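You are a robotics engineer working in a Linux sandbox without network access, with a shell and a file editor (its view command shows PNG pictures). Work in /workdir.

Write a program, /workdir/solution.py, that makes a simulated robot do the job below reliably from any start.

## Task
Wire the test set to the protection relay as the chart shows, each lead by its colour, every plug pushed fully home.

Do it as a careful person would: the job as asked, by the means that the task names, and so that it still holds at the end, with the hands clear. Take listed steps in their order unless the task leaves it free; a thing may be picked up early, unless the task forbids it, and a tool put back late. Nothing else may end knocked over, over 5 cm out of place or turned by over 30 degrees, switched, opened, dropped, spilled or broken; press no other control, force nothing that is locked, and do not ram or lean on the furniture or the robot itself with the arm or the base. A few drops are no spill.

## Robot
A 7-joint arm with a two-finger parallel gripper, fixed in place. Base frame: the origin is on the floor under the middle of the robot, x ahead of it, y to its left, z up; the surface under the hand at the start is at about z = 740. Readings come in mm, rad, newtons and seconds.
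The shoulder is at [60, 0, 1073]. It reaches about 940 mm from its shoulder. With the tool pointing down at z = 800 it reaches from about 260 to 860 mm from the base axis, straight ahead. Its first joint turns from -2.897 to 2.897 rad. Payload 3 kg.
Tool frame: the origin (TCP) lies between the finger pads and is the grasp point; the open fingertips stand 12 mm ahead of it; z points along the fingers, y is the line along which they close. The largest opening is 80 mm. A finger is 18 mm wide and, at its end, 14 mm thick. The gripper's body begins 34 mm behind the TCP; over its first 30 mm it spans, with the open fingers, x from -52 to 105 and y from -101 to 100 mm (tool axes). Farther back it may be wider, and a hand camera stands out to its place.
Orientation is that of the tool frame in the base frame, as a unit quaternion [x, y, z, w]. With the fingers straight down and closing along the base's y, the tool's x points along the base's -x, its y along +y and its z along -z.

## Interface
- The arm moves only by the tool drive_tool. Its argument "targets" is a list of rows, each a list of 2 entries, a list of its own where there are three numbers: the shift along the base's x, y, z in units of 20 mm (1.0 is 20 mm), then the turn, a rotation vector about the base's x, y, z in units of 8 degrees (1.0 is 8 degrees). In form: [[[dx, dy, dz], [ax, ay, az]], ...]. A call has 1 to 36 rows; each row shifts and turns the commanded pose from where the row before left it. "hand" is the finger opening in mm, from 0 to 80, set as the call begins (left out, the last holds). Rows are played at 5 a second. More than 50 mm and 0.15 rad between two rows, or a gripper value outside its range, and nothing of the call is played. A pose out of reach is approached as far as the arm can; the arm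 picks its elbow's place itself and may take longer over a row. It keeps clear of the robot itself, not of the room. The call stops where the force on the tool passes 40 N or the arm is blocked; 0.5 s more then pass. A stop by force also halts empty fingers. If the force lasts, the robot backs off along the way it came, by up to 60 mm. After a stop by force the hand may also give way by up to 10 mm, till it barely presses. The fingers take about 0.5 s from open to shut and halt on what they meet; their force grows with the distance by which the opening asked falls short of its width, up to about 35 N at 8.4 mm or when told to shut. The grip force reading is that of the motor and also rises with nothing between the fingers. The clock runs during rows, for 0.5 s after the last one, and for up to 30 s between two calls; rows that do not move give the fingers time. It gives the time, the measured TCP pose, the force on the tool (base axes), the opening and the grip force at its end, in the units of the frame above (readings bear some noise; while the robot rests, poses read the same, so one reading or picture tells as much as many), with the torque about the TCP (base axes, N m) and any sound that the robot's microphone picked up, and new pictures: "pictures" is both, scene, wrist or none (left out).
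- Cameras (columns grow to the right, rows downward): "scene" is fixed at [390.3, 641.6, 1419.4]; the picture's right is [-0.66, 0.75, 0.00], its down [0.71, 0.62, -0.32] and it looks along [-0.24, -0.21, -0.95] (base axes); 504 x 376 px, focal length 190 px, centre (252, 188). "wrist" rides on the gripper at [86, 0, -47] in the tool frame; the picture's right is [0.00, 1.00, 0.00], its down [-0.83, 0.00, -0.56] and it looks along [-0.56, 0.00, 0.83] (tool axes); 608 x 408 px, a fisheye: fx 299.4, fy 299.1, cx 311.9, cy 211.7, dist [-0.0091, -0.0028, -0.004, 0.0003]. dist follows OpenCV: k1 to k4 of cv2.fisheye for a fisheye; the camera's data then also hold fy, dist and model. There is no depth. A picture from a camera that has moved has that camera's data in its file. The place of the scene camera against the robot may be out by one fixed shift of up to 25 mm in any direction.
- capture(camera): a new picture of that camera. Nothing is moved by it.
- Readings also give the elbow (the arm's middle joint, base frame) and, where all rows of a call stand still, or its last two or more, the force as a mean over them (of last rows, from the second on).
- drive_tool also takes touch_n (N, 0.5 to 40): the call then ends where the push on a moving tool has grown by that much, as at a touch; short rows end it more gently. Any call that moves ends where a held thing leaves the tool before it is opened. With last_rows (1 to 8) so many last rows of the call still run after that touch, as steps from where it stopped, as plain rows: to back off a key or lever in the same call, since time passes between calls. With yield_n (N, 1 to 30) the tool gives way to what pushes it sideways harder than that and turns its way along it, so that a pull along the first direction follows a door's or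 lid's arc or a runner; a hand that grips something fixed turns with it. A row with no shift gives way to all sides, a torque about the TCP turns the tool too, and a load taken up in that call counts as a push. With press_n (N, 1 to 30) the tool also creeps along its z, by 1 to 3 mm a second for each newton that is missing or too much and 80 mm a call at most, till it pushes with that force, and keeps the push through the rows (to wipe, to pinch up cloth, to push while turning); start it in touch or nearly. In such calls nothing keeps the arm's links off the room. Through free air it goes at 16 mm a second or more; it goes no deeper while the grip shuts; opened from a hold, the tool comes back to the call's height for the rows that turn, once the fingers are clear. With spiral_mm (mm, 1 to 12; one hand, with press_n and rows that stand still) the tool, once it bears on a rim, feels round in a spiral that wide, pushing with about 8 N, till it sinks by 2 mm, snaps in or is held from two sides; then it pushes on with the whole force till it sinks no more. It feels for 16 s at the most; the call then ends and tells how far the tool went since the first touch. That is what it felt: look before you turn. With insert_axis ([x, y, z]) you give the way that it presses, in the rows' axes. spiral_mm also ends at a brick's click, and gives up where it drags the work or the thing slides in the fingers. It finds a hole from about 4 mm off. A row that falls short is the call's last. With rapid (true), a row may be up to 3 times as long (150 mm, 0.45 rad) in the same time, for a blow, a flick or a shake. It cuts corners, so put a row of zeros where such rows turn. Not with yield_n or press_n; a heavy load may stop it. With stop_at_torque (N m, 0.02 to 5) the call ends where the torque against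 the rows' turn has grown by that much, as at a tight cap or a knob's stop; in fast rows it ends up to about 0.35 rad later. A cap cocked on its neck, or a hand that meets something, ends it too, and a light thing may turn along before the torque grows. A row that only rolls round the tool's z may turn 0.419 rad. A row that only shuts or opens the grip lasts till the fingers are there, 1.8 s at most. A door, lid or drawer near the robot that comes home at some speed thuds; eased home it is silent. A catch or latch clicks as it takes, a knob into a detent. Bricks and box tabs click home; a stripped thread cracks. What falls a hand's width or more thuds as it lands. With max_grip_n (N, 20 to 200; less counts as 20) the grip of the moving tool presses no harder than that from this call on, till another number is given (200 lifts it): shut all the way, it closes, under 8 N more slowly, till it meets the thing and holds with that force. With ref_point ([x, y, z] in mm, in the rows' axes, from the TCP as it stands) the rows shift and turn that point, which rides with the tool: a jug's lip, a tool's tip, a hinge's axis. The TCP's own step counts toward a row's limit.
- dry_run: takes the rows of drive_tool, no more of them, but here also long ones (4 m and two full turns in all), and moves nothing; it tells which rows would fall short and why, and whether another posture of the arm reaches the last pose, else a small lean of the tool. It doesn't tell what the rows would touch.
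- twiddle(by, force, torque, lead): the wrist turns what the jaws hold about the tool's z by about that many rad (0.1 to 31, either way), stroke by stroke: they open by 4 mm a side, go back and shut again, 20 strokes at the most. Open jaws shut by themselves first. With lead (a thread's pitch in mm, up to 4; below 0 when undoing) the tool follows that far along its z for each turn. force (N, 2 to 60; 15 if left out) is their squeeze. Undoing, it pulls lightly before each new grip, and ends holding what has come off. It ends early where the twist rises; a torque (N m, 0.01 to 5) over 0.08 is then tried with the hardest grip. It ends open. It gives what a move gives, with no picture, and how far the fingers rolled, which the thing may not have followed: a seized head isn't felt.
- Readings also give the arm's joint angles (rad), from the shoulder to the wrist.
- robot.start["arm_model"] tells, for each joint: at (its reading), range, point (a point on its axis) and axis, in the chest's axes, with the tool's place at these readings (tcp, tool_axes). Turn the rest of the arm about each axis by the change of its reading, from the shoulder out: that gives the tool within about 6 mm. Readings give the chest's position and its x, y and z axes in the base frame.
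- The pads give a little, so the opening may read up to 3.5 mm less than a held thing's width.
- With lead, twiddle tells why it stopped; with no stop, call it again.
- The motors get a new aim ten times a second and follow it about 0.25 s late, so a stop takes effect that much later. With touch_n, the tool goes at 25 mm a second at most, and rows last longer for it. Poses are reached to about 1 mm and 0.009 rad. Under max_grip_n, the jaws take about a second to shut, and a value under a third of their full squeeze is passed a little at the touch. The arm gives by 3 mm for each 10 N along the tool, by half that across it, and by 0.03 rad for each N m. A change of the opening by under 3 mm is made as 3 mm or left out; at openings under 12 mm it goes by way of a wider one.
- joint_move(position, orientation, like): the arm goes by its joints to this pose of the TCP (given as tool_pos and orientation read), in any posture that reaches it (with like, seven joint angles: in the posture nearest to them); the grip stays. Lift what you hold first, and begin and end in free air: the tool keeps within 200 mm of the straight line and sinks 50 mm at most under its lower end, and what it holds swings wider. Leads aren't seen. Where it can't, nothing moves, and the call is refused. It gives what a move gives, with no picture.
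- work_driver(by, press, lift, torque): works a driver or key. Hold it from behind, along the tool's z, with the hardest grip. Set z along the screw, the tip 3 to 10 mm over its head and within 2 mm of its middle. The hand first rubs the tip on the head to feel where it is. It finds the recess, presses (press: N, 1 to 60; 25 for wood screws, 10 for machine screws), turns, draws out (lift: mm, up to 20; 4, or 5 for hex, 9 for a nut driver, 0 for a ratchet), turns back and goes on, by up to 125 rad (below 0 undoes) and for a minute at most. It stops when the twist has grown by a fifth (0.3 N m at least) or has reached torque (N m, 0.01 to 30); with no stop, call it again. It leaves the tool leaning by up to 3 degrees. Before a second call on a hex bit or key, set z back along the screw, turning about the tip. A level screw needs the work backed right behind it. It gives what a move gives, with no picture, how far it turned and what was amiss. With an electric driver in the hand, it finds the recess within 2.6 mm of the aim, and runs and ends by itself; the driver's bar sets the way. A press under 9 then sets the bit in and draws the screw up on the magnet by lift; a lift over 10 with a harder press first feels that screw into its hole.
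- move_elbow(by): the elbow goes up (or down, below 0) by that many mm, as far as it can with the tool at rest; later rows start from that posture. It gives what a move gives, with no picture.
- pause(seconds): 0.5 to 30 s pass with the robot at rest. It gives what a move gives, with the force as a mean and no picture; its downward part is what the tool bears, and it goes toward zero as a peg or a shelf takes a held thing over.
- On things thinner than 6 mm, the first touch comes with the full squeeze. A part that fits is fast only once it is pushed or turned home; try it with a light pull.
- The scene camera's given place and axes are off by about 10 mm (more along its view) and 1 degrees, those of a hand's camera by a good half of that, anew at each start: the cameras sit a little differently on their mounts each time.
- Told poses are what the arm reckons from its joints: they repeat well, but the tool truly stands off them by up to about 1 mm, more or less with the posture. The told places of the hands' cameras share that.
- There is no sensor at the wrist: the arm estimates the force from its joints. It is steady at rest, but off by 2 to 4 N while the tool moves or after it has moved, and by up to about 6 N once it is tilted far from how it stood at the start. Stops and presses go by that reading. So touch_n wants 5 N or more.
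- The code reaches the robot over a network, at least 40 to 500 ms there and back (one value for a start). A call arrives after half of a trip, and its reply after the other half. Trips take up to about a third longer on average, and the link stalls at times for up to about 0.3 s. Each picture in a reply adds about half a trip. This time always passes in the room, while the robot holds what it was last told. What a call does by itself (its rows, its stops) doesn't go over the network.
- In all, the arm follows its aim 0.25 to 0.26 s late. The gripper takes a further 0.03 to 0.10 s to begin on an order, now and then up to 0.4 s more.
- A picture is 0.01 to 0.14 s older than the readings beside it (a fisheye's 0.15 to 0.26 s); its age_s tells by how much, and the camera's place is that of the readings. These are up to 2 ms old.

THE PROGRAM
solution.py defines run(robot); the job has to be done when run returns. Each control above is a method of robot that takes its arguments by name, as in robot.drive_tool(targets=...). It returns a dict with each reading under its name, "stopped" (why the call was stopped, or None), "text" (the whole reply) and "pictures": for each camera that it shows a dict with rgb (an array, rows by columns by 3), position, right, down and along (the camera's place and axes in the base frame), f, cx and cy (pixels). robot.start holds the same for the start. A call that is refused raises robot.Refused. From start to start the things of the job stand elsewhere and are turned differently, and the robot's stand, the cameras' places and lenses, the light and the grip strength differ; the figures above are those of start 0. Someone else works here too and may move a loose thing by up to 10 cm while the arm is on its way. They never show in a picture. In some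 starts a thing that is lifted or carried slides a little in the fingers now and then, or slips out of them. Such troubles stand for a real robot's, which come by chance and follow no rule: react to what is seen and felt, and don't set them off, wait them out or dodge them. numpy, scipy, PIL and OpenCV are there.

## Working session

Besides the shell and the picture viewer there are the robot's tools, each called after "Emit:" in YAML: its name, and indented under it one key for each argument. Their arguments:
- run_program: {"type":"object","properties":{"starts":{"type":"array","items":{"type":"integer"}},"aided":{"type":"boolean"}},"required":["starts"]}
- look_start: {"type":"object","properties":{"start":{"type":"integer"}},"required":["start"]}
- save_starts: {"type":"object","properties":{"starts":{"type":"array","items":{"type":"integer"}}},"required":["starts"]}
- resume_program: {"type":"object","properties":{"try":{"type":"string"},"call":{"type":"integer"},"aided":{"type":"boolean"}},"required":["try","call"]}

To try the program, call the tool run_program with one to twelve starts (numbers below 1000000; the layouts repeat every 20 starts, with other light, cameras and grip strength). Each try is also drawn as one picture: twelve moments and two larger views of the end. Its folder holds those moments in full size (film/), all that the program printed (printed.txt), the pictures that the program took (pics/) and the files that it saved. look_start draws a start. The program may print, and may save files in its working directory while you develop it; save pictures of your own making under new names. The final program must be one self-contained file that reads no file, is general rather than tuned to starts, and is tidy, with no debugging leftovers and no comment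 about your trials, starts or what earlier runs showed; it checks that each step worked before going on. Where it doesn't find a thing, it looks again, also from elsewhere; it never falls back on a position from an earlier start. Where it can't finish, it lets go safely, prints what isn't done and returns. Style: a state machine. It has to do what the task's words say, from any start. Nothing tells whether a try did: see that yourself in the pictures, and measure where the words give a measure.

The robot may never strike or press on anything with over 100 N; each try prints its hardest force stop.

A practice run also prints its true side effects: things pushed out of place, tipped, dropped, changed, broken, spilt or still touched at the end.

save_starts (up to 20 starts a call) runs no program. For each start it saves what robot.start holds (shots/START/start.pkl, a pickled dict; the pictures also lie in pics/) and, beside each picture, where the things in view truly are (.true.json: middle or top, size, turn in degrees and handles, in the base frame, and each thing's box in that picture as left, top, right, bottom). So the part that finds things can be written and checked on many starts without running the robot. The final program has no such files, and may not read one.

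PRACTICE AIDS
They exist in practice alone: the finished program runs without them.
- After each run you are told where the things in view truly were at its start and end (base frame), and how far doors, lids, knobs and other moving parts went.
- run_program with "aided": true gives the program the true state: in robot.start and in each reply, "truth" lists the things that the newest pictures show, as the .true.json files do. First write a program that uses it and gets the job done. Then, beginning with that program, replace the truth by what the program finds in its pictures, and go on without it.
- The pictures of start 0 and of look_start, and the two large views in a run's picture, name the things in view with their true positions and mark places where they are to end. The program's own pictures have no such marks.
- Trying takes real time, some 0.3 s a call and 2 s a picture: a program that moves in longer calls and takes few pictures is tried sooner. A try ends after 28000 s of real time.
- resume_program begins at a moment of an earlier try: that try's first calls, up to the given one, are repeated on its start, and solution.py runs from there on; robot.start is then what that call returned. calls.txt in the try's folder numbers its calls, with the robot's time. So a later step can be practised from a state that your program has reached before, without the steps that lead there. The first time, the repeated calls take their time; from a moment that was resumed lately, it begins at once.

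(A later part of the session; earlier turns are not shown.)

Emit:
run_program:
  starts: [82,83,85,86,88,90,91,93,95,107,109,119]

```text
start 82: the program ran to its end; ended at 1064 s after 305 calls; force stops 0; side effects: none; picture: runs/022_start82/film.png
truly, at the start (base frame, mm): red test lead middle [109.0, -413.0, 743.0]; red plug middle [230.0, -491.0, 746.0], turned -132.0 degrees; red plug middle [199.0, -525.0, 746.0], turned -132.0 degrees; yellow test lead middle [423.0, -151.0, 743.0]; yellow plug middle [473.0, -286.0, 746.0], turned -169.0 degrees; yellow plug middle [429.0, -295.0, 746.0], turned -169.0 degrees; blue test lead middle [36.0, -501.0, 743.0]; blue plug middle [165.0, -575.0, 746.0], turned -126.0 degrees; blue plug middle [136.0, -592.0, 746.0], turned -122.0 degrees; black test lead middle [272.0, -245.0, 743.0]; black plug middle [369.0, -350.0, 746.0], turned -146.0 degrees; black plug middle [332.0, -375.0, 746.0], turned -146.0 degrees; green test lead middle [4.0, -531.0, 743.0]; green plug middle [111.0, -644.0, 746.0], turned -140.0 degrees; green plug middle [58.0, -649.0, 746.0], turned -136.0 degrees; white test lead middle [200.0, -310.0, 743.0]
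truly, at the end (base frame, mm): red test lead middle [314.0, -393.0, 779.0]; red plug middle [286.0, -557.0, 785.0], turned -133.0 degrees; red plug middle [477.0, -344.0, 785.0], turned -135.0 degrees; yellow test lead middle [261.0, -423.0, 764.0]; yellow plug middle [450.0, -371.0, 785.0], turned -135.0 degrees; yellow plug middle [234.0, -613.0, 785.0], turned -133.0 degrees; blue test lead middle [228.0, -470.0, 767.0]; blue plug middle [423.0, -398.0, 785.0], turned -134.0 degrees; blue plug middle [182.0, -668.0, 785.0], turned -133.0 degrees; black test lead middle [263.0, -418.0, 760.0]; black plug middle [260.0, -585.0, 785.0], turned -134.0 degrees; black plug middle [396.0, -425.0, 785.0], turned -135.0 degrees; green test lead middle [183.0, -501.0, 764.0]; green plug middle [369.0, -452.0, 785.0], turned -134.0 degrees; green plug middle [156.0, -696.0, 785.0], turned -133.0 degrees; white test lead middle [195.0, -486.0, 759.0]
chart: red to 1, yellow to 3, blue to 5, black to 2, green to 6, white to 4
All six leads are wired as the chart shows, every plug home.

start 83: the program ran to its end; ended at 996 s after 274 calls; force stops 0; side effects: none; picture: runs/022_start83/film.png
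truly, at the start (base frame, mm): red test lead middle [323.0, -89.0, 743.0]; red plug middle [467.0, -86.0, 746.0], turned -98.0 degrees; red plug middle [461.0, -130.0, 746.0], turned -98.0 degrees; yellow test lead middle [450.0, 236.0, 743.0]; yellow plug middle [590.0, 269.0, 746.0], turned -86.0 degrees; yellow plug middle [593.0, 224.0, 746.0], turned -86.0 degrees; blue test lead middle [387.0, -237.0, 743.0]; blue plug middle [529.0, -230.0, 746.0], turned -95.0 degrees; blue plug middle [526.0, -274.0, 746.0], turned -95.0 degrees; black test lead middle [414.0, 111.0, 743.0]; black plug middle [556.0, 125.0, 746.0], turned -93.0 degrees; black plug middle [554.0, 80.0, 746.0], turned -93.0 degrees; green test lead middle [358.0, -309.0, 743.0]; green plug middle [501.0, -323.0, 746.0], turned -106.0 degrees; green plug middle [488.0, -366.0, 746.0], turned -106.0 degrees; white test lead middle [374.0, -14.0, 743.0]
truly, at the end (base frame, mm): red test lead middle [483.0, -5.0, 761.0]; red plug middle [597.0, 145.0, 785.0], turned -90.0 degrees; red plug middle [595.0, -137.0, 785.0], turned -93.0 degrees; yellow test lead middle [496.0, -51.0, 769.0]; yellow plug middle [590.0, -213.0, 785.0], turned -93.0 degrees; yellow plug middle [597.0, 107.0, 785.0], turned -90.0 degrees; blue test lead middle [493.0, -108.0, 778.0]; blue plug middle [597.0, 69.0, 785.0], turned -90.0 degrees; blue plug middle [587.0, -289.0, 785.0], turned -93.0 degrees; black test lead middle [474.0, -47.0, 768.0]; black plug middle [593.0, -175.0, 785.0], turned -93.0 degrees; black plug middle [597.0, 31.0, 785.0], turned -90.0 degrees; green test lead middle [493.0, -164.0, 770.0]; green plug middle [585.0, -327.0, 785.0], turned -93.0 degrees; green plug middle [598.0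, -7.0, 785.0], turned -90.0 degrees; white test lead middle [479.0, -144.0, 762.0]
chart: red to 1, yellow to 3, blue to 5, black to 2, green to 6, white to 4
All six leads are wired as the chart shows, every plug home.

start 85: the program ran to its end; ended at 1110 s after 297 calls; force stops 0; side effects: none; picture: runs/022_start85/film.png
truly, at the start (base frame, mm): red test lead middle [442.0, 225.0, 743.0]; red plug middle [523.0, 344.0, 746.0], turned -43.0 degrees; red plug middle [556.0, 313.0, 746.0], turned -43.0 degrees; yellow test lead middle [220.0, 480.0, 743.0]; yellow plug middle [319.0, 584.0, 746.0], turned -52.0 degrees; yellow plug middle [346.0, 549.0, 746.0], turned -52.0 degrees; blue test lead middle [496.0, 123.0, 744.0]; blue plug middle [555.0, 232.0, 746.0], turned -54.0 degrees; blue plug middle [612.0, 229.0, 746.0], turned -39.0 degrees; black test lead middle [305.0, 354.0, 743.0]; black plug middle [373.0, 481.0, 746.0], turned -36.0 degrees; black plug middle [409.0, 453.0, 746.0], turned -45.0 degrees; green test lead middle [514.0, 89.0, 743.0]; green plug middle [621.0, 186.0, 746.0], turned -55.0 degrees; green plug middle [647.0, 144.0, 746.0], turned -58.0 degrees; white test lead middle [346.0, 312.0, 744.0]
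truly, at the end (base frame, mm): red test lead middle [426.0, 430.0, 766.0]; red plug middle [589.0, 396.0, 785.0], turned -45.0 degrees; red plug middle [391.0, 596.0, 785.0], turned -45.0 degrees; yellow test lead middle [454.0, 377.0, 766.0]; yellow plug middle [418.0, 569.0, 785.0], turned -45.0 degrees; yellow plug middle [644.0, 344.0, 785.0], turned -45.0 degrees; blue test lead middle [518.0, 339.0, 778.0]; blue plug middle [444.0, 542.0, 785.0], turned 135.0 degrees; blue plug middle [698.0, 291.0, 785.0], turned 136.0 degrees; black test lead middle [456.0, 365.0, 760.0]; black plug middle [617.0, 370.0, 785.0], turned -45.0 degrees; black plug middle [471.0, 515.0, 785.0], turned -45.0 degrees; green test lead middle [536.0, 296.0, 766.0]; green plug middle [498.0, 488.0, 785.0], turned -45.0 degrees; green plug middle [725.0, 264.0, 785.0], turned -45.0 degrees; white test lead middle [539.0, 290.0, 766.0]
chart: red to 1, yellow to 3, blue to 5, black to 2, green to 6, white to 4
All six leads are wired as the chart shows, every plug home.

start 86: the program ran to its end; ended at 1247 s after 335 calls; force stops 1, the hardest at 40 N; side effects: none; picture: runs/022_start86/film.png
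truly, at the start (base frame, mm): red test lead middle [358.0, 177.0, 743.0]; red plug middle [450.0, 279.0, 746.0], turned -51.0 degrees; red plug middle [482.0, 256.0, 746.0], turned -54.0 degrees; yellow test lead middle [195.0, 458.0, 743.0]; yellow plug middle [293.0, 564.0, 746.0], turned -52.0 degrees; yellow plug middle [321.0, 528.0, 746.0], turned -52.0 degrees; blue test lead middle [458.0, 90.0, 745.0]; blue plug middle [496.0, 218.0, 746.0], turned -33.0 degrees; blue plug middle [553.0, 209.0, 747.0], turned -41.0 degrees; black test lead middle [266.0, 315.0, 743.0]; black plug middle [349.0, 432.0, 746.0], turned -44.0 degrees; black plug middle [381.0, 400.0, 746.0], turned -44.0 degrees; green test lead middle [481.0, 104.0, 743.0]; green plug middle [606.0, 173.0, 746.0], turned -71.0 degrees; green plug middle [622.0, 131.0, 746.0], turned -71.0 degrees; white test lead middle [370.0, 268.0, 744.0]
truly, at the end (base frame, mm): red test lead middle [403.0, 387.0, 785.0]; red plug middle [355.0, 560.0, 785.0], turned -40.0 degrees; red plug middle [553.0, 370.0, 785.0], turned -45.0 degrees; yellow test lead middle [434.0, 365.0, 765.0]; yellow plug middle [607.0, 316.0, 785.0], turned -45.0 degrees; yellow plug middle [382.0, 533.0, 785.0], turned -45.0 degrees; blue test lead middle [471.0, 314.0, 768.0]; blue plug middle [409.0, 506.0, 785.0], turned -45.0 degrees; blue plug middle [661.0, 262.0, 785.0], turned -45.0 degrees; black test lead middle [430.0, 336.0, 758.0]; black plug middle [580.0, 343.0, 785.0], turned -45.0 degrees; black plug middle [436.0, 480.0, 785.0], turned -45.0 degrees; green test lead middle [509.0, 284.0, 773.0]; green plug middle [463.0, 453.0, 785.0], turned -45.0 degrees; green plug middle [687.0, 235.0, 785.0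], turned -46.0 degrees; white test lead middle [461.0, 300.0, 777.0]
chart: red to 1, yellow to 3, blue to 5, black to 2, green to 6, white to 4
red lead: the plug did not go home
green lead: the fingers shut to 19 mm, not on the lead alone
green lead: the fingers shut to 21 mm, not on the lead alone
All six leads are wired as the chart shows, every plug home.

start 88: the program ran to its end; ended at 1276 s after 333 calls; force stops 1, the hardest at 40 N; side effects: none; picture: runs/022_start88/film.png
truly, at the start (base frame, mm): red test lead middle [335.0, 227.0, 743.0]; red plug middle [380.0, 364.0, 746.0], turned -27.0 degrees; red plug middle [420.0, 343.0, 746.0], turned -27.0 degrees; yellow test lead middle [100.0, 539.0, 743.0]; yellow plug middle [173.0, 663.0, 746.0], turned -39.0 degrees; yellow plug middle [208.0, 634.0, 746.0], turned -39.0 degrees; blue test lead middle [443.0, 186.0, 743.0]; blue plug middle [510.0, 318.0, 746.0], turned -34.0 degrees; blue plug middle [538.0, 288.0, 746.0], turned -36.0 degrees; black test lead middle [166.0, 448.0, 743.0]; black plug middle [256.0, 560.0, 746.0], turned -48.0 degrees; black plug middle [286.0, 526.0, 746.0], turned -48.0 degrees; green test lead middle [450.0, 116.0, 743.0]; green plug middle [549.0, 219.0, 746.0], turned -49.0 degrees; green plug middle [576.0, 185.0, 746.0], turned -53.0 degrees; white test lead middle [242.0, 383.0, 743.0]
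truly, at the end (base frame, mm): red test lead middle [319.0, 458.0, 765.0]; red plug middle [485.0, 435.0, 785.0], turned -47.0 degrees; red plug middle [278.0, 619.0, 785.0], turned -44.0 degrees; yellow test lead middle [354.0, 417.0, 769.0]; yellow plug middle [537.0, 379.0, 785.0], turned -47.0 degrees; yellow plug middle [305.0, 593.0, 785.0], turned -44.0 degrees; blue test lead middle [400.0, 364.0, 772.0]; blue plug middle [332.0, 566.0, 785.0], turned -44.0 degrees; blue plug middle [589.0, 324.0, 785.0], turned -47.0 degrees; black test lead middle [350.0, 375.0, 760.0]; black plug middle [359.0, 539.0, 785.0], turned -44.0 degrees; black plug middle [511.0, 407.0, 785.0], turned -47.0 degrees; green test lead middle [421.0, 326.0, 767.0]; green plug middle [386.0, 513.0, 785.0], turned -44.0 degrees; green plug middle [615.0, 296.0, 785.0], turned -47.0 degrees; white test lead middle [381.0, 353.0, 760.0]
chart: red to 1, yellow to 3, blue to 5, black to 2, green to 6, white to 4
black lead: the hand met something on its way down
All six leads are wired as the chart shows, every plug home.

start 90: the program ran to its end; ended at 1279 s after 343 calls; force stops 1, the hardest at 40 N; side effects: none; picture: runs/022_start90/film.png
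truly, at the start (base frame, mm): red test lead middle [396.0, -142.0, 744.0]; red plug middle [501.0, -55.0, 746.0], turned -68.0 degrees; red plug middle [541.0, -99.0, 746.0], turned -67.0 degrees; yellow test lead middle [375.0, 178.0, 743.0]; yellow plug middle [514.0, 214.0, 746.0], turned -84.0 degrees; yellow plug middle [519.0, 169.0, 746.0], turned -84.0 degrees; blue test lead middle [394.0, -180.0, 744.0]; blue plug middle [534.0, -191.0, 746.0], turned -99.0 degrees; blue plug middle [532.0, -214.0, 746.0], turned -95.0 degrees; black test lead middle [404.0, 110.0, 743.0]; black plug middle [545.0, 133.0, 746.0], turned -90.0 degrees; black plug middle [545.0, 87.0, 746.0], turned -90.0 degrees; green test lead middle [336.0, -352.0, 743.0]; green plug middle [453.0, -269.0, 746.0], turned -64.0 degrees; green plug middle [473.0, -309.0, 746.0], turned -64.0 degrees; white test lead middle [349.0, 49.0, 743.0]
truly, at the end (base frame, mm): red test lead middle [475.0, 48.0, 758.0]; red plug middle [588.0, 193.0, 785.0], turned -88.0 degrees; red plug middle [595.0, -91.0, 785.0], turned -92.0 degrees; yellow test lead middle [494.0, -7.0, 769.0]; yellow plug middle [593.0, -167.0, 785.0], turned -92.0 degrees; yellow plug middle [590.0, 155.0, 785.0], turned -87.0 degrees; blue test lead middle [493.0, -63.0, 767.0]; blue plug middle [591.0, 117.0, 785.0], turned -87.0 degrees; blue plug middle [591.0, -243.0, 785.0], turned -92.0 degrees; black test lead middle [481.0, -26.0, 761.0]; black plug middle [594.0, -129.0, 785.0], turned -92.0 degrees; black plug middle [593.0, 79.0, 785.0], turned -87.0 degrees; green test lead middle [494.0, -120.0, 770.0]; green plug middle [590.0, -281.0, 785.0], turned -92.0 degrees; green plug middle [594.0, 41.0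, 785.0], turned -87.0 degrees; white test lead middle [481.0, -101.0, 759.0]
chart: red to 1, yellow to 3, blue to 5, black to 2, green to 6, white to 4
red lead: the plug did not go home
blue lead: its cord could not be drawn away
blue lead: the hand met something on its way down
All six leads are wired as the chart shows, every plug home.

start 91: the program ran to its end; ended at 1506 s after 392 calls; force stops 1, the hardest at 54 N; side effects: none; picture: runs/022_start91/film.png
truly, at the start (base frame, mm): red test lead middle [343.0, -152.0, 743.0]; red plug middle [462.0, -67.0, 746.0], turned -61.0 degrees; red plug middle [474.0, -103.0, 746.0], turned -65.0 degrees; yellow test lead middle [392.0, 207.0, 743.0]; yellow plug middle [528.0, 254.0, 746.0], turned -80.0 degrees; yellow plug middle [536.0, 210.0, 746.0], turned -80.0 degrees; blue test lead middle [346.0, -212.0, 744.0]; blue plug middle [493.0, -188.0, 746.0], turned -87.0 degrees; blue plug middle [483.0, -227.0, 746.0], turned -88.0 degrees; black test lead middle [365.0, 125.0, 743.0]; black plug middle [503.0, 162.0, 746.0], turned -84.0 degrees; black plug middle [508.0, 117.0, 746.0], turned -84.0 degrees; green test lead middle [399.0, -275.0, 744.0]; green plug middle [535.0, -285.0, 746.0], turned -105.0 degrees; green plug middle [538.0, -331.0, 746.0], turned -105.0 degrees; white test lead middle [398.0, -16.0, 743.0]
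truly, at the end (base frame, mm): red test lead middle [499.0, 62.0, 771.0]; red plug middle [604.0, -79.0, 785.0], turned -91.0 degrees; red plug middle [603.0, 205.0, 785.0], turned -93.0 degrees; yellow test lead middle [493.0, 4.0, 763.0]; yellow plug middle [600.0, 167.0, 785.0], turned -93.0 degrees; yellow plug middle [602.0, -155.0, 785.0], turned -91.0 degrees; blue test lead middle [510.0, -49.0, 763.0]; blue plug middle [598.0, 129.0, 785.0], turned -93.0 degrees; blue plug middle [602.0, -231.0, 785.0], turned -91.0 degrees; black test lead middle [486.0, -12.0, 765.0]; black plug middle [604.0, -117.0, 785.0], turned -91.0 degrees; black plug middle [596.0, 91.0, 785.0], turned -93.0 degrees; green test lead middle [518.0, -109.0, 781.0]; green plug middle [593.0, 53.0, 785.0], turned -93.0 degrees; green plug middle [601.0, -269.0, 785.0], turned -91.0 degrees; white test lead middle [489.0, -85.0, 761.0]
chart: red to 1, yellow to 3, blue to 5, black to 2, green to 6, white to 4
white lead: the plug did not go home
All six leads are wired as the chart shows, every plug home.

start 93: the program ran to its end; ended at 1074 s after 293 calls; force stops 0; side effects: none; picture: runs/022_start93/film.png
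truly, at the start (base frame, mm): red test lead middle [433.0, 227.0, 743.0]; red plug middle [536.0, 318.0, 746.0], turned -56.0 degrees; red plug middle [565.0, 294.0, 746.0], turned -56.0 degrees; yellow test lead middle [298.0, 377.0, 745.0]; yellow plug middle [336.0, 522.0, 746.0], turned -24.0 degrees; yellow plug middle [366.0, 495.0, 746.0], turned -19.0 degrees; blue test lead middle [547.0, 116.0, 743.0]; blue plug middle [600.0, 249.0, 746.0], turned -31.0 degrees; blue plug middle [638.0, 226.0, 746.0], turned -31.0 degrees; black test lead middle [326.0, 352.0, 743.0]; black plug middle [428.0, 456.0, 746.0], turned -53.0 degrees; black plug middle [451.0, 416.0, 746.0], turned -45.0 degrees; green test lead middle [627.0, 52.0, 743.0]; green plug middle [701.0, 175.0, 746.0], turned -40.0 degrees; green plug middle [735.0, 146.0, 746.0], turned -40.0 degrees; white test lead middle [410.0, 282.0, 743.0]
truly, at the end (base frame, mm): red test lead middle [457.0, 382.0, 778.0]; red plug middle [427.0, 571.0, 785.0], turned -44.0 degrees; red plug middle [610.0, 352.0, 785.0], turned -44.0 degrees; yellow test lead middle [492.0, 364.0, 789.0]; yellow plug middle [664.0, 299.0, 785.0], turned 135.0 degrees; yellow plug middle [454.0, 545.0, 785.0], turned 136.0 degrees; blue test lead middle [533.0, 315.0, 775.0]; blue plug middle [481.0, 518.0, 785.0], turned -44.0 degrees; blue plug middle [719.0, 246.0, 785.0], turned -44.0 degrees; black test lead middle [480.0, 337.0, 776.0]; black plug middle [637.0, 325.0, 785.0], turned -44.0 degrees; black plug middle [508.0, 492.0, 785.0], turned -44.0 degrees; green test lead middle [571.0, 276.0, 783.0]; green plug middle [746.0, 219.0, 785.0], turned -44.0 degrees; green plug middle [535.0, 465.0, 785.0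], turned -44.0 degrees; white test lead middle [538.0, 262.0, 766.0]
chart: red to 1, yellow to 3, blue to 5, black to 2, green to 6, white to 4
white lead: the plug could not be brought to its socket
All six leads are wired as the chart shows, every plug home.

start 95: the program ran to its end; ended at 1363 s after 339 calls; force stops 1, the hardest at 55 N; side effects: none; picture: runs/022_start95/film.png
truly, at the start (base frame, mm): red test lead middle [372.0, -176.0, 743.0]; red plug middle [512.0, -135.0, 746.0], turned -78.0 degrees; red plug middle [512.0, -180.0, 746.0], turned -85.0 degrees; yellow test lead middle [410.0, 130.0, 743.0]; yellow plug middle [546.0, 175.0, 746.0], turned -82.0 degrees; yellow plug middle [554.0, 132.0, 746.0], turned -85.0 degrees; blue test lead middle [417.0, -234.0, 743.0]; blue plug middle [558.0, -229.0, 746.0], turned -93.0 degrees; blue plug middle [557.0, -274.0, 746.0], turned -94.0 degrees; black test lead middle [394.0, 89.0, 743.0]; black plug middle [536.0, 81.0, 746.0], turned -95.0 degrees; black plug middle [529.0, 42.0, 746.0], turned -99.0 degrees; green test lead middle [405.0, -324.0, 743.0]; green plug middle [546.0, -355.0, 746.0], turned -111.0 degrees; green plug middle [529.0, -397.0, 746.0], turned -111.0 degrees; white test lead middle [347.0, -28.0, 743.0]
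truly, at the end (base frame, mm): red test lead middle [492.0, -3.0, 766.0]; red plug middle [597.0, -135.0, 785.0], turned -90.0 degrees; red plug middle [597.0, 145.0, 785.0], turned -90.0 degrees; yellow test lead middle [494.0, -52.0, 770.0]; yellow plug middle [597.0, -211.0, 785.0], turned -90.0 degrees; yellow plug middle [597.0, 107.0, 785.0], turned -90.0 degrees; blue test lead middle [500.0, -111.0, 779.0]; blue plug middle [598.0, 69.0, 785.0], turned -90.0 degrees; blue plug middle [598.0, -287.0, 785.0], turned -90.0 degrees; black test lead middle [478.0, -51.0, 781.0]; black plug middle [597.0, -173.0, 785.0], turned -90.0 degrees; black plug middle [597.0, 31.0, 785.0], turned -90.0 degrees; green test lead middle [502.0, -165.0, 773.0]; green plug middle [597.0, -325.0, 785.0], turned -90.0 degrees; green plug middle [597.0, -7.0, 785.0], turned -90.0 degrees; white test lead middle [481.0, -152.0, 761.0]
chart: red to 1, yellow to 3, blue to 5, black to 2, green to 6, white to 4
All six leads are wired as the chart shows, every plug home.

start 107: the program ran to its end; ended at 1034 s after 275 calls; force stops 0; side effects: none; picture: runs/022_start107/film.png
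truly, at the start (base frame, mm): red test lead middle [357.0, -74.0, 743.0]; red plug middle [498.0, -48.0, 746.0], turned -89.0 degrees; red plug middle [499.0, -93.0, 746.0], turned -89.0 degrees; yellow test lead middle [385.0, 268.0, 743.0]; yellow plug middle [528.0, 275.0, 746.0], turned -96.0 degrees; yellow plug middle [523.0, 230.0, 746.0], turned -96.0 degrees; blue test lead middle [358.0, -180.0, 743.0]; blue plug middle [501.0, -168.0, 746.0], turned -94.0 degrees; blue plug middle [498.0, -212.0, 746.0], turned -94.0 degrees; black test lead middle [399.0, 35.0, 744.0]; black plug middle [515.0, 123.0, 746.0], turned -61.0 degrees; black plug middle [526.0, 92.0, 746.0], turned -51.0 degrees; green test lead middle [321.0, -332.0, 743.0]; green plug middle [451.0, -272.0, 746.0], turned -74.0 degrees; green plug middle [463.0, -315.0, 746.0], turned -74.0 degrees; white test lead middle [407.0, 5.0, 743.0]
truly, at the end (base frame, mm): red test lead middle [481.0, 54.0, 758.0]; red plug middle [597.0, 195.0, 785.0], turned -90.0 degrees; red plug middle [598.0, -85.0, 785.0], turned -90.0 degrees; yellow test lead middle [505.0, -1.0, 774.0]; yellow plug middle [598.0, -161.0, 785.0], turned -90.0 degrees; yellow plug middle [597.0, 157.0, 785.0], turned -90.0 degrees; blue test lead middle [499.0, -60.0, 782.0]; blue plug middle [597.0, 119.0, 785.0], turned -90.0 degrees; blue plug middle [598.0, -237.0, 785.0], turned -90.0 degrees; black test lead middle [487.0, -12.0, 773.0]; black plug middle [597.0, -123.0, 785.0], turned -90.0 degrees; black plug middle [597.0, 81.0, 785.0], turned -68.0 degrees; green test lead middle [501.0, -116.0, 779.0]; green plug middle [598.0, -275.0, 785.0], turned -90.0 degrees; green plug middle [597.0, 43.0, 785.0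], turned -90.0 degrees; white test lead middle [482.0, -109.0, 768.0]
chart: red to 1, yellow to 3, blue to 5, black to 2, green to 6, white to 4
black lead: the fingers shut to 0 mm, not on the lead alone
black lead: no place was found at which it can be taken
black lead: there is no room for the hand at its plug
black lead: it is taken up and laid out anew
All six leads are wired as the chart shows, every plug home.

start 109: the program ran to its end; ended at 1519 s after 405 calls; force stops 1, the hardest at 40 N; side effects: none; picture: runs/022_start109/film.png
truly, at the start (base frame, mm): red test lead middle [446.0, 302.0, 743.0]; red plug middle [549.0, 393.0, 746.0], turned -60.0 degrees; red plug middle [581.0, 364.0, 746.0], turned -57.0 degrees; yellow test lead middle [340.0, 573.0, 744.0]; yellow plug middle [354.0, 714.0, 746.0], turned -17.0 degrees; yellow plug middle [399.0, 705.0, 746.0], turned -15.0 degrees; blue test lead middle [582.0, 132.0, 744.0]; blue plug middle [602.0, 274.0, 746.0], turned -16.0 degrees; blue plug middle [643.0, 261.0, 746.0], turned -22.0 degrees; black test lead middle [305.0, 491.0, 743.0]; black plug middle [440.0, 532.0, 747.0], turned -84.0 degrees; black plug middle [450.0, 490.0, 746.0], turned -80.0 degrees; green test lead middle [601.0, 104.0, 744.0]; green plug middle [696.0, 207.0, 746.0], turned -49.0 degrees; green plug middle [726.0, 179.0, 746.0], turned -51.0 degrees; white test lead middle [416.0, 357.0, 743.0]
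truly, at the end (base frame, mm): red test lead middle [497.0, 453.0, 762.0]; red plug middle [627.0, 443.0, 785.0], turned -48.0 degrees; red plug middle [426.0, 631.0, 785.0], turned -44.0 degrees; yellow test lead middle [485.0, 422.0, 763.0]; yellow plug middle [677.0, 386.0, 785.0], turned -49.0 degrees; yellow plug middle [453.0, 604.0, 785.0], turned -45.0 degrees; blue test lead middle [533.0, 378.0, 773.0]; blue plug middle [480.0, 577.0, 785.0], turned -45.0 degrees; blue plug middle [728.0, 330.0, 785.0], turned -49.0 degrees; black test lead middle [495.0, 399.0, 770.0]; black plug middle [652.0, 415.0, 785.0], turned -49.0 degrees; black plug middle [507.0, 550.0, 785.0], turned -45.0 degrees; green test lead middle [568.0, 353.0, 773.0]; green plug middle [534.0, 524.0, 785.0], turned 135.0 degrees; green plug middle [753.0, 301.0, 785.0], turned 131.0 degrees; white test lead middle [557.0, 399.0, 762.0]
chart: red to 1, yellow to 3, blue to 5, black to 2, green to 6, white to 4
white lead: the fingers shut to 0 mm, not on the lead alone
white lead: the hand met something on its way down
white lead: the fingers shut to 0 mm, not on the lead alone
green lead: its cord could not be drawn away
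All six leads are wired as the chart shows, every plug home.

start 119: the program ran to its end; ended at 1089 s after 278 calls; force stops 0; side effects: none; picture: runs/022_start119/film.png
truly, at the start (base frame, mm): red test lead middle [361.0, -135.0, 743.0]; red plug middle [504.0, -126.0, 746.0], turned -96.0 degrees; red plug middle [500.0, -171.0, 746.0], turned -96.0 degrees; yellow test lead middle [407.0, 227.0, 743.0]; yellow plug middle [550.0, 211.0, 746.0], turned -105.0 degrees; yellow plug middle [538.0, 168.0, 746.0], turned -105.0 degrees; blue test lead middle [338.0, -237.0, 743.0]; blue plug middle [480.0, -218.0, 746.0], turned -91.0 degrees; blue plug middle [479.0, -263.0, 746.0], turned -91.0 degrees; black test lead middle [360.0, 55.0, 743.0]; black plug middle [494.0, 105.0, 746.0], turned -79.0 degrees; black plug middle [503.0, 61.0, 746.0], turned -79.0 degrees; green test lead middle [454.0, -310.0, 743.0]; green plug middle [559.0, -218.0, 746.0], turned -85.0 degrees; green plug middle [563.0, -263.0, 746.0], turned -85.0 degrees; white test lead middle [410.0, -70.0, 743.0]
truly, at the end (base frame, mm): red test lead middle [503.0, 7.0, 770.0]; red plug middle [598.0, -135.0, 785.0], turned -90.0 degrees; red plug middle [606.0, 145.0, 785.0], turned -91.0 degrees; yellow test lead middle [505.0, -50.0, 767.0]; yellow plug middle [598.0, -211.0, 785.0], turned -90.0 degrees; yellow plug middle [605.0, 107.0, 785.0], turned -91.0 degrees; blue test lead middle [503.0, -108.0, 774.0]; blue plug middle [605.0, 69.0, 785.0], turned -91.0 degrees; blue plug middle [598.0, -287.0, 785.0], turned -90.0 degrees; black test lead middle [481.0, -65.0, 775.0]; black plug middle [598.0, -173.0, 785.0], turned -90.0 degrees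; black plug middle [604.0, 31.0, 785.0], turned -91.0 degrees; green test lead middle [522.0, -173.0, 788.0]; green plug middle [596.0, -325.0, 785.0], turned -90.0 degrees; green plug middle [604.0, -7.0, 785.0], turned -91.0 degrees; white test lead middle [471.0, -149.0, 765.0]
chart: red to 1, yellow to 3, blue to 5, black to 2, green to 6, white to 4
All six leads are wired as the chart shows, every plug home.
```

```bash
cd /workdir && cmp solution.py my/final_v9.py && echo same && wc -l solution.py && ls runs | tail -14 && ls runs/022_start90 runs/022_start90/film && ls runs/022_start90/pics | tail -8
```

```text
same
1799 solution.py
021_start92
021_start99
022_start107
022_start109
022_start119
022_start82
022_start83
022_start85
022_start86
022_start88
022_start90
022_start91
022_start93
022_start95
runs/022_start90:
calls.txt
film
film.png
pics
printed.txt
solution.py

runs/022_start90/film:
00_0s.png
01_44s.png
02_86s.png
03_129s.png
04_187s.png
05_297s.png
06_382s.png
07_536s.png
08_746s.png
09_930s.png
10_1097s.png
11_1279s.png
394_wrist.json
394_wrist.png
395_wrist.json
395_wrist.png
396_wrist.json
396_wrist.png
397_wrist.json
397_wrist.png
```

```bash
cd /workdir && for d in runs/022_start*; do echo "== $d"; cat $d/printed.txt; done
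```

```text
== runs/022_start107
chart: red to 1, yellow to 3, blue to 5, black to 2, green to 6, white to 4
black lead: the fingers shut to 0 mm, not on the lead alone
black lead: no place was found at which it can be taken
black lead: there is no room for the hand at its plug
black lead: it is taken up and laid out anew
All six leads are wired as the chart shows, every plug home.
== runs/022_start109
chart: red to 1, yellow to 3, blue to 5, black to 2, green to 6, white to 4
white lead: the fingers shut to 0 mm, not on the lead alone
white lead: the hand met something on its way down
white lead: the fingers shut to 0 mm, not on the lead alone
green lead: its cord could not be drawn away
All six leads are wired as the chart shows, every plug home.
== runs/022_start119
chart: red to 1, yellow to 3, blue to 5, black to 2, green to 6, white to 4
All six leads are wired as the chart shows, every plug home.
== runs/022_start82
chart: red to 1, yellow to 3, blue to 5, black to 2, green to 6, white to 4
All six leads are wired as the chart shows, every plug home.
== runs/022_start83
chart: red to 1, yellow to 3, blue to 5, black to 2, green to 6, white to 4
All six leads are wired as the chart shows, every plug home.
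== runs/022_start85
chart: red to 1, yellow to 3, blue to 5, black to 2, green to 6, white to 4
All six leads are wired as the chart shows, every plug home.
== runs/022_start86
chart: red to 1, yellow to 3, blue to 5, black to 2, green to 6, white to 4
red lead: the plug did not go home
green lead: the fingers shut to 19 mm, not on the lead alone
green lead: the fingers shut to 21 mm, not on the lead alone
All six leads are wired as the chart shows, every plug home.
== runs/022_start88
chart: red to 1, yellow to 3, blue to 5, black to 2, green to 6, white to 4
black lead: the hand met something on its way down
All six leads are wired as the chart shows, every plug home.
== runs/022_start90
chart: red to 1, yellow to 3, blue to 5, black to 2, green to 6, white to 4
red lead: the plug did not go home
blue lead: its cord could not be drawn away
blue lead: the hand met something on its way down
All six leads are wired as the chart shows, every plug home.
== runs/022_start91
chart: red to 1, yellow to 3, blue to 5, black to 2, green to 6, white to 4
white lead: the plug did not go home
All six leads are wired as the chart shows, every plug home.
== runs/022_start93
chart: red to 1, yellow to 3, blue to 5, black to 2, green to 6, white to 4
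white lead: the plug could not be brought to its socket
All six leads are wired as the chart shows, every plug home.
== runs/022_start95
chart: red to 1, yellow to 3, blue to 5, black to 2, green to 6, white to 4
All six leads are wired as the chart shows, every plug home.
```

View /workdir/runs/022_start90/film.png

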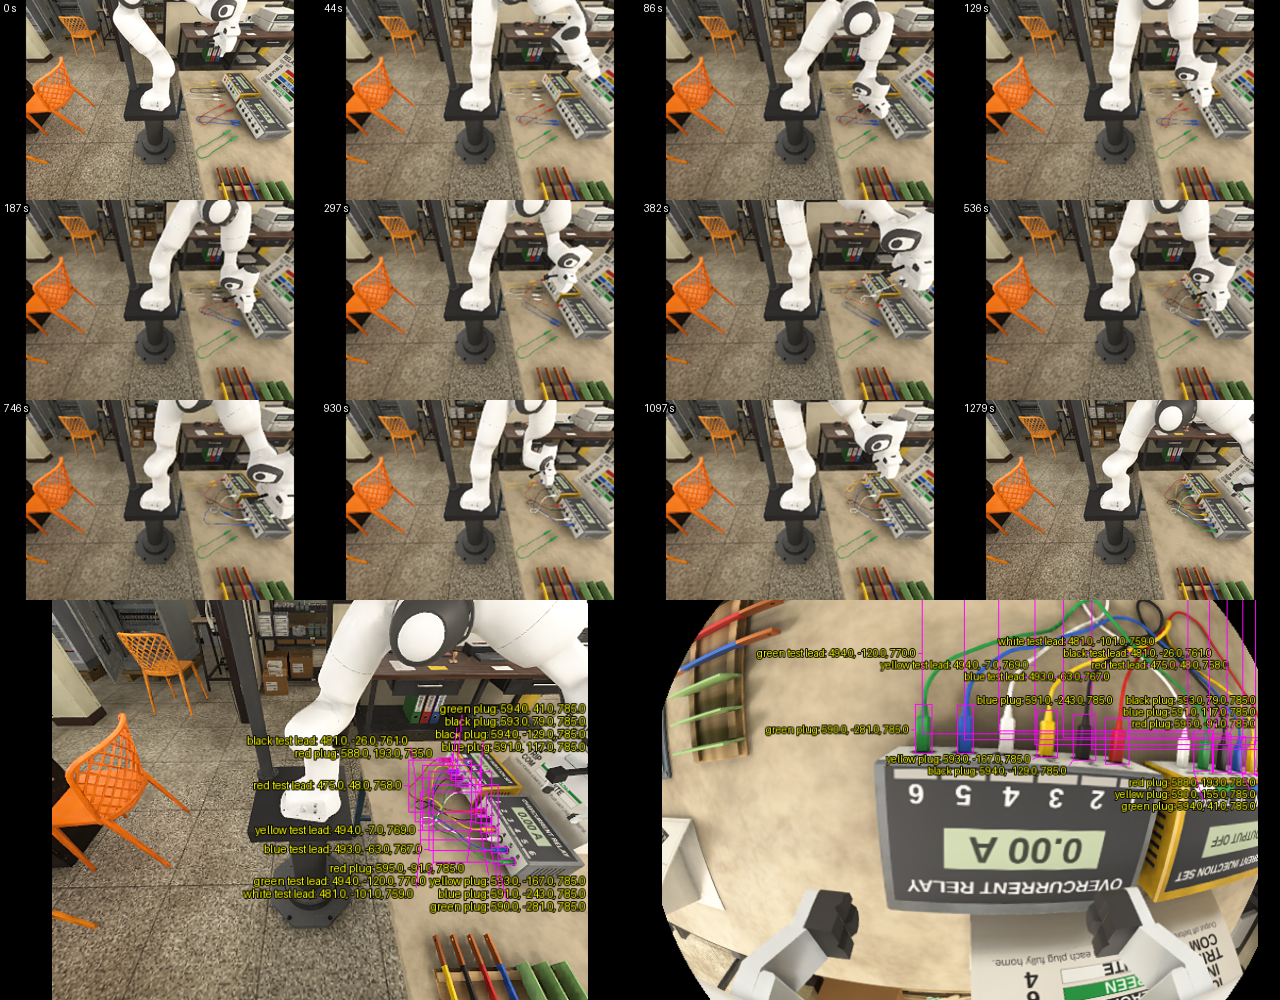

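View /workdir/runs/022_start90/pics/397_wrist.png

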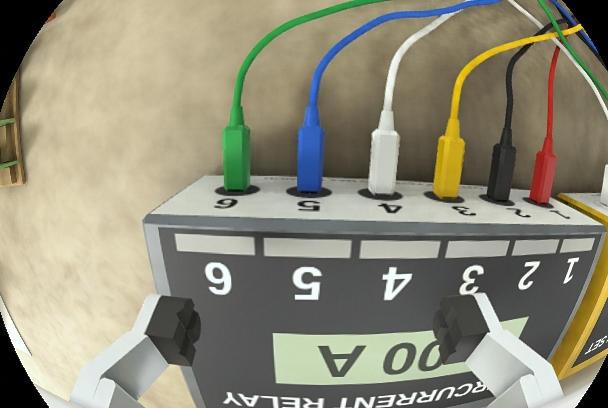

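```bash
cd /workdir && grep -n "def inspect" -A48 solution.py | head -130; ls runs/022_start82/pics | grep png | tail -20; tail -30 runs/022_start82/calls.txt | cut -c1-200
```

```text
1749:    def inspect(self):
1750-        """Look along both rows from above, and note the plugs that are not plainly home."""
1751-        self.doubtful = []
1752-        for which, case in enumerate(self.cases):
1753-            views = [self.look_down(case.at(-50.0, left, 0.0), 200.0) for left in (55.0, -55.0)]
1754-            for end in sorted(end for end in self.seated if end[1] == which):
1755-                home = self.plug_at_home(end)
1756-                fit = fit_plug(views, home, np.array([[*home.axes[:, 0], 0, 0], [*home.axes[:, 1], 0, 0]]), [0.05, 0.5])
1757-                out = (home.centre - fit.centre) @ home.axes[:, 0]
1758-                most_out, least_match = ((1.5, 0.7), (4.0, 0.3), (np.inf, 0.0))[min(self.pressed.count(end), 2)]
1759-                if out > most_out or fit.match < least_match:
1760-                    self.doubtful.append((end, float(np.clip(out, 0.0, 6.0))))
1761-        return self.press
1762-
1763-    def press(self):
1764-        """Take hold of a doubtful plug in its socket and push it home; if it is not there, it counts as loose again."""
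1765-        if not self.doubtful:
1766-            return self.review if self.located else self.relocate
1767-        end, out = self.doubtful.pop()
1768-        self.pressed.append(end)
1769-        grip = self.take_seated(end, out)
1770-        if grip is not None:
1771-            self.push_home(grip.position + (out - 3) * heading(grip.yaw), heading(grip.yaw))
1772-        self.let_go()
1773-        return self.press
1774-
1775-    def review(self):
1776-        """Go back to the leads that are not done, unless they have failed too often."""
1777-        self.patience = 20.0
1778-        if any(self.open_ends(c) and self.faults[c] < self.patience for c in LEADS):
1779-            self.failed = []
1780-            return self.survey
1781-        return self.finish
1782-
1783-    def finish(self):
1784-        """Leave the hand empty and clear of the work, and say what is not done."""
1785-        if self.holding:
1786-            self.put_down()
1787-            self.let_go()
1788-        self.rise(250.0)
1789-        missing = [f"{name} lead at the {CASE_NAMES[which]}" for colour, name in enumerate(COLOURS)
1790-                   for which in (TEST_SET, RELAY) if (colour, which) not in self.seated]
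1791-        if missing:
1792-            print("Not done:", "; ".join(missing) + (f" ({self.problem})" if self.problem else ""))
1793-        else:
1794-            print("All six leads are wired as the chart shows, every plug home.")
1795-        return None
1796-
1797-
286_wrist.png
287_wrist.png
298_wrist.png
299_wrist.png
300_wrist.png
301_wrist.png
312_wrist.png
313_wrist.png
314_wrist.png
315_wrist.png
328_wrist.png
329_wrist.png
330_wrist.png
331_wrist.png
349_wrist.png
350_wrist.png
351_wrist.png
352_wrist.png
353_wrist.png
354_wrist.png
276 963.3 s drive_tool
277 964.8 s drive_tool
278 969.0 s drive_tool
279 970.8 s drive_tool
280 973.3 s drive_tool
281 975.8 s drive_tool
282 979.4 s drive_tool
283 981.5 s drive_tool
284 987.1 s drive_tool
285 988.5 s drive_tool
286 989.9 s drive_tool
287 1017.5 s drive_tool
288 1020.0 s drive_tool
289 1022.2 s drive_tool
290 1027.3 s drive_tool
291 1029.7 s drive_tool
292 1032.1 s drive_tool
293 1034.5 s drive_tool
294 1036.1 s drive_tool
295 1039.4 s drive_tool
296 1041.0 s drive_tool
297 1045.2 s drive_tool
298 1049.0 s joint_move
299 1050.1 s drive_tool
300 1053.2 s drive_tool
301 1056.4 s drive_tool
302 1058.1 s drive_tool
303 1060.7 s drive_tool
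304 1062.4 s drive_tool
305 1064.5 s drive_tool
```

```bash
cd /workdir && cat runs/*/printed.txt | grep -a "^chart" | sort | uniq -c; head -14 runs/022_start82/calls.txt | cut -c1-200; ls runs/022_start82/pics | grep png | head -12
```

```text
     84 chart: red to 1, yellow to 3, blue to 5, black to 2, green to 6, white to 4
1 3.0 s joint_move
2 4.2 s drive_tool
3 6.2 s drive_tool
4 9.0 s drive_tool
5 11.6 s drive_tool
6 13.7 s drive_tool
7 16.5 s drive_tool
8 19.6 s drive_tool
9 22.3 s drive_tool
10 25.1 s drive_tool
11 27.1 s drive_tool
12 29.9 s drive_tool
13 32.3 s drive_tool
14 34.0 s drive_tool
000_scene.png
000_wrist.png
002_wrist.png
003_wrist.png
005_wrist.png
006_wrist.png
008_wrist.png
009_wrist.png
010_wrist.png
012_wrist.png
013_wrist.png
016_wrist.png
```

```bash
cd /workdir && python3 - <<'E'
import glob, cv2, numpy as np
S=[82,83,85,86,88,90,91,93,95,107,109,119]
for part in (0,1):
    rows=[]
    for s in S[part*6:part*6+6]:
        fs=sorted(glob.glob(f'runs/022_start{s}/pics/*_wrist.png'))[-4:]
        ims=[cv2.resize(cv2.imread(f)[20:300],(426,196),interpolation=cv2.INTER_AREA) for f in fs]
        r=np.hstack(ims); cv2.putText(r,str(s),(4,22),0,0.8,(0,255,255),2); rows.append(r)
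    cv2.imwrite(f'my/end_check_{part}.png',np.vstack(rows))
ims=[]
for f in sorted(glob.glob('runs/022_start82/pics/*_wrist.png'))[:12]:
    im=cv2.resize(cv2.imread(f),(380,255)); cv2.putText(im,f[-13:-10],(4,22),0,0.8,(0,255,255),2); ims.append(im)
cv2.imwrite('my/first_check.png',np.vstack([np.hstack(ims[i:i+4]) for i in (0,4,8)]))
E
```

```text
(no output)
```

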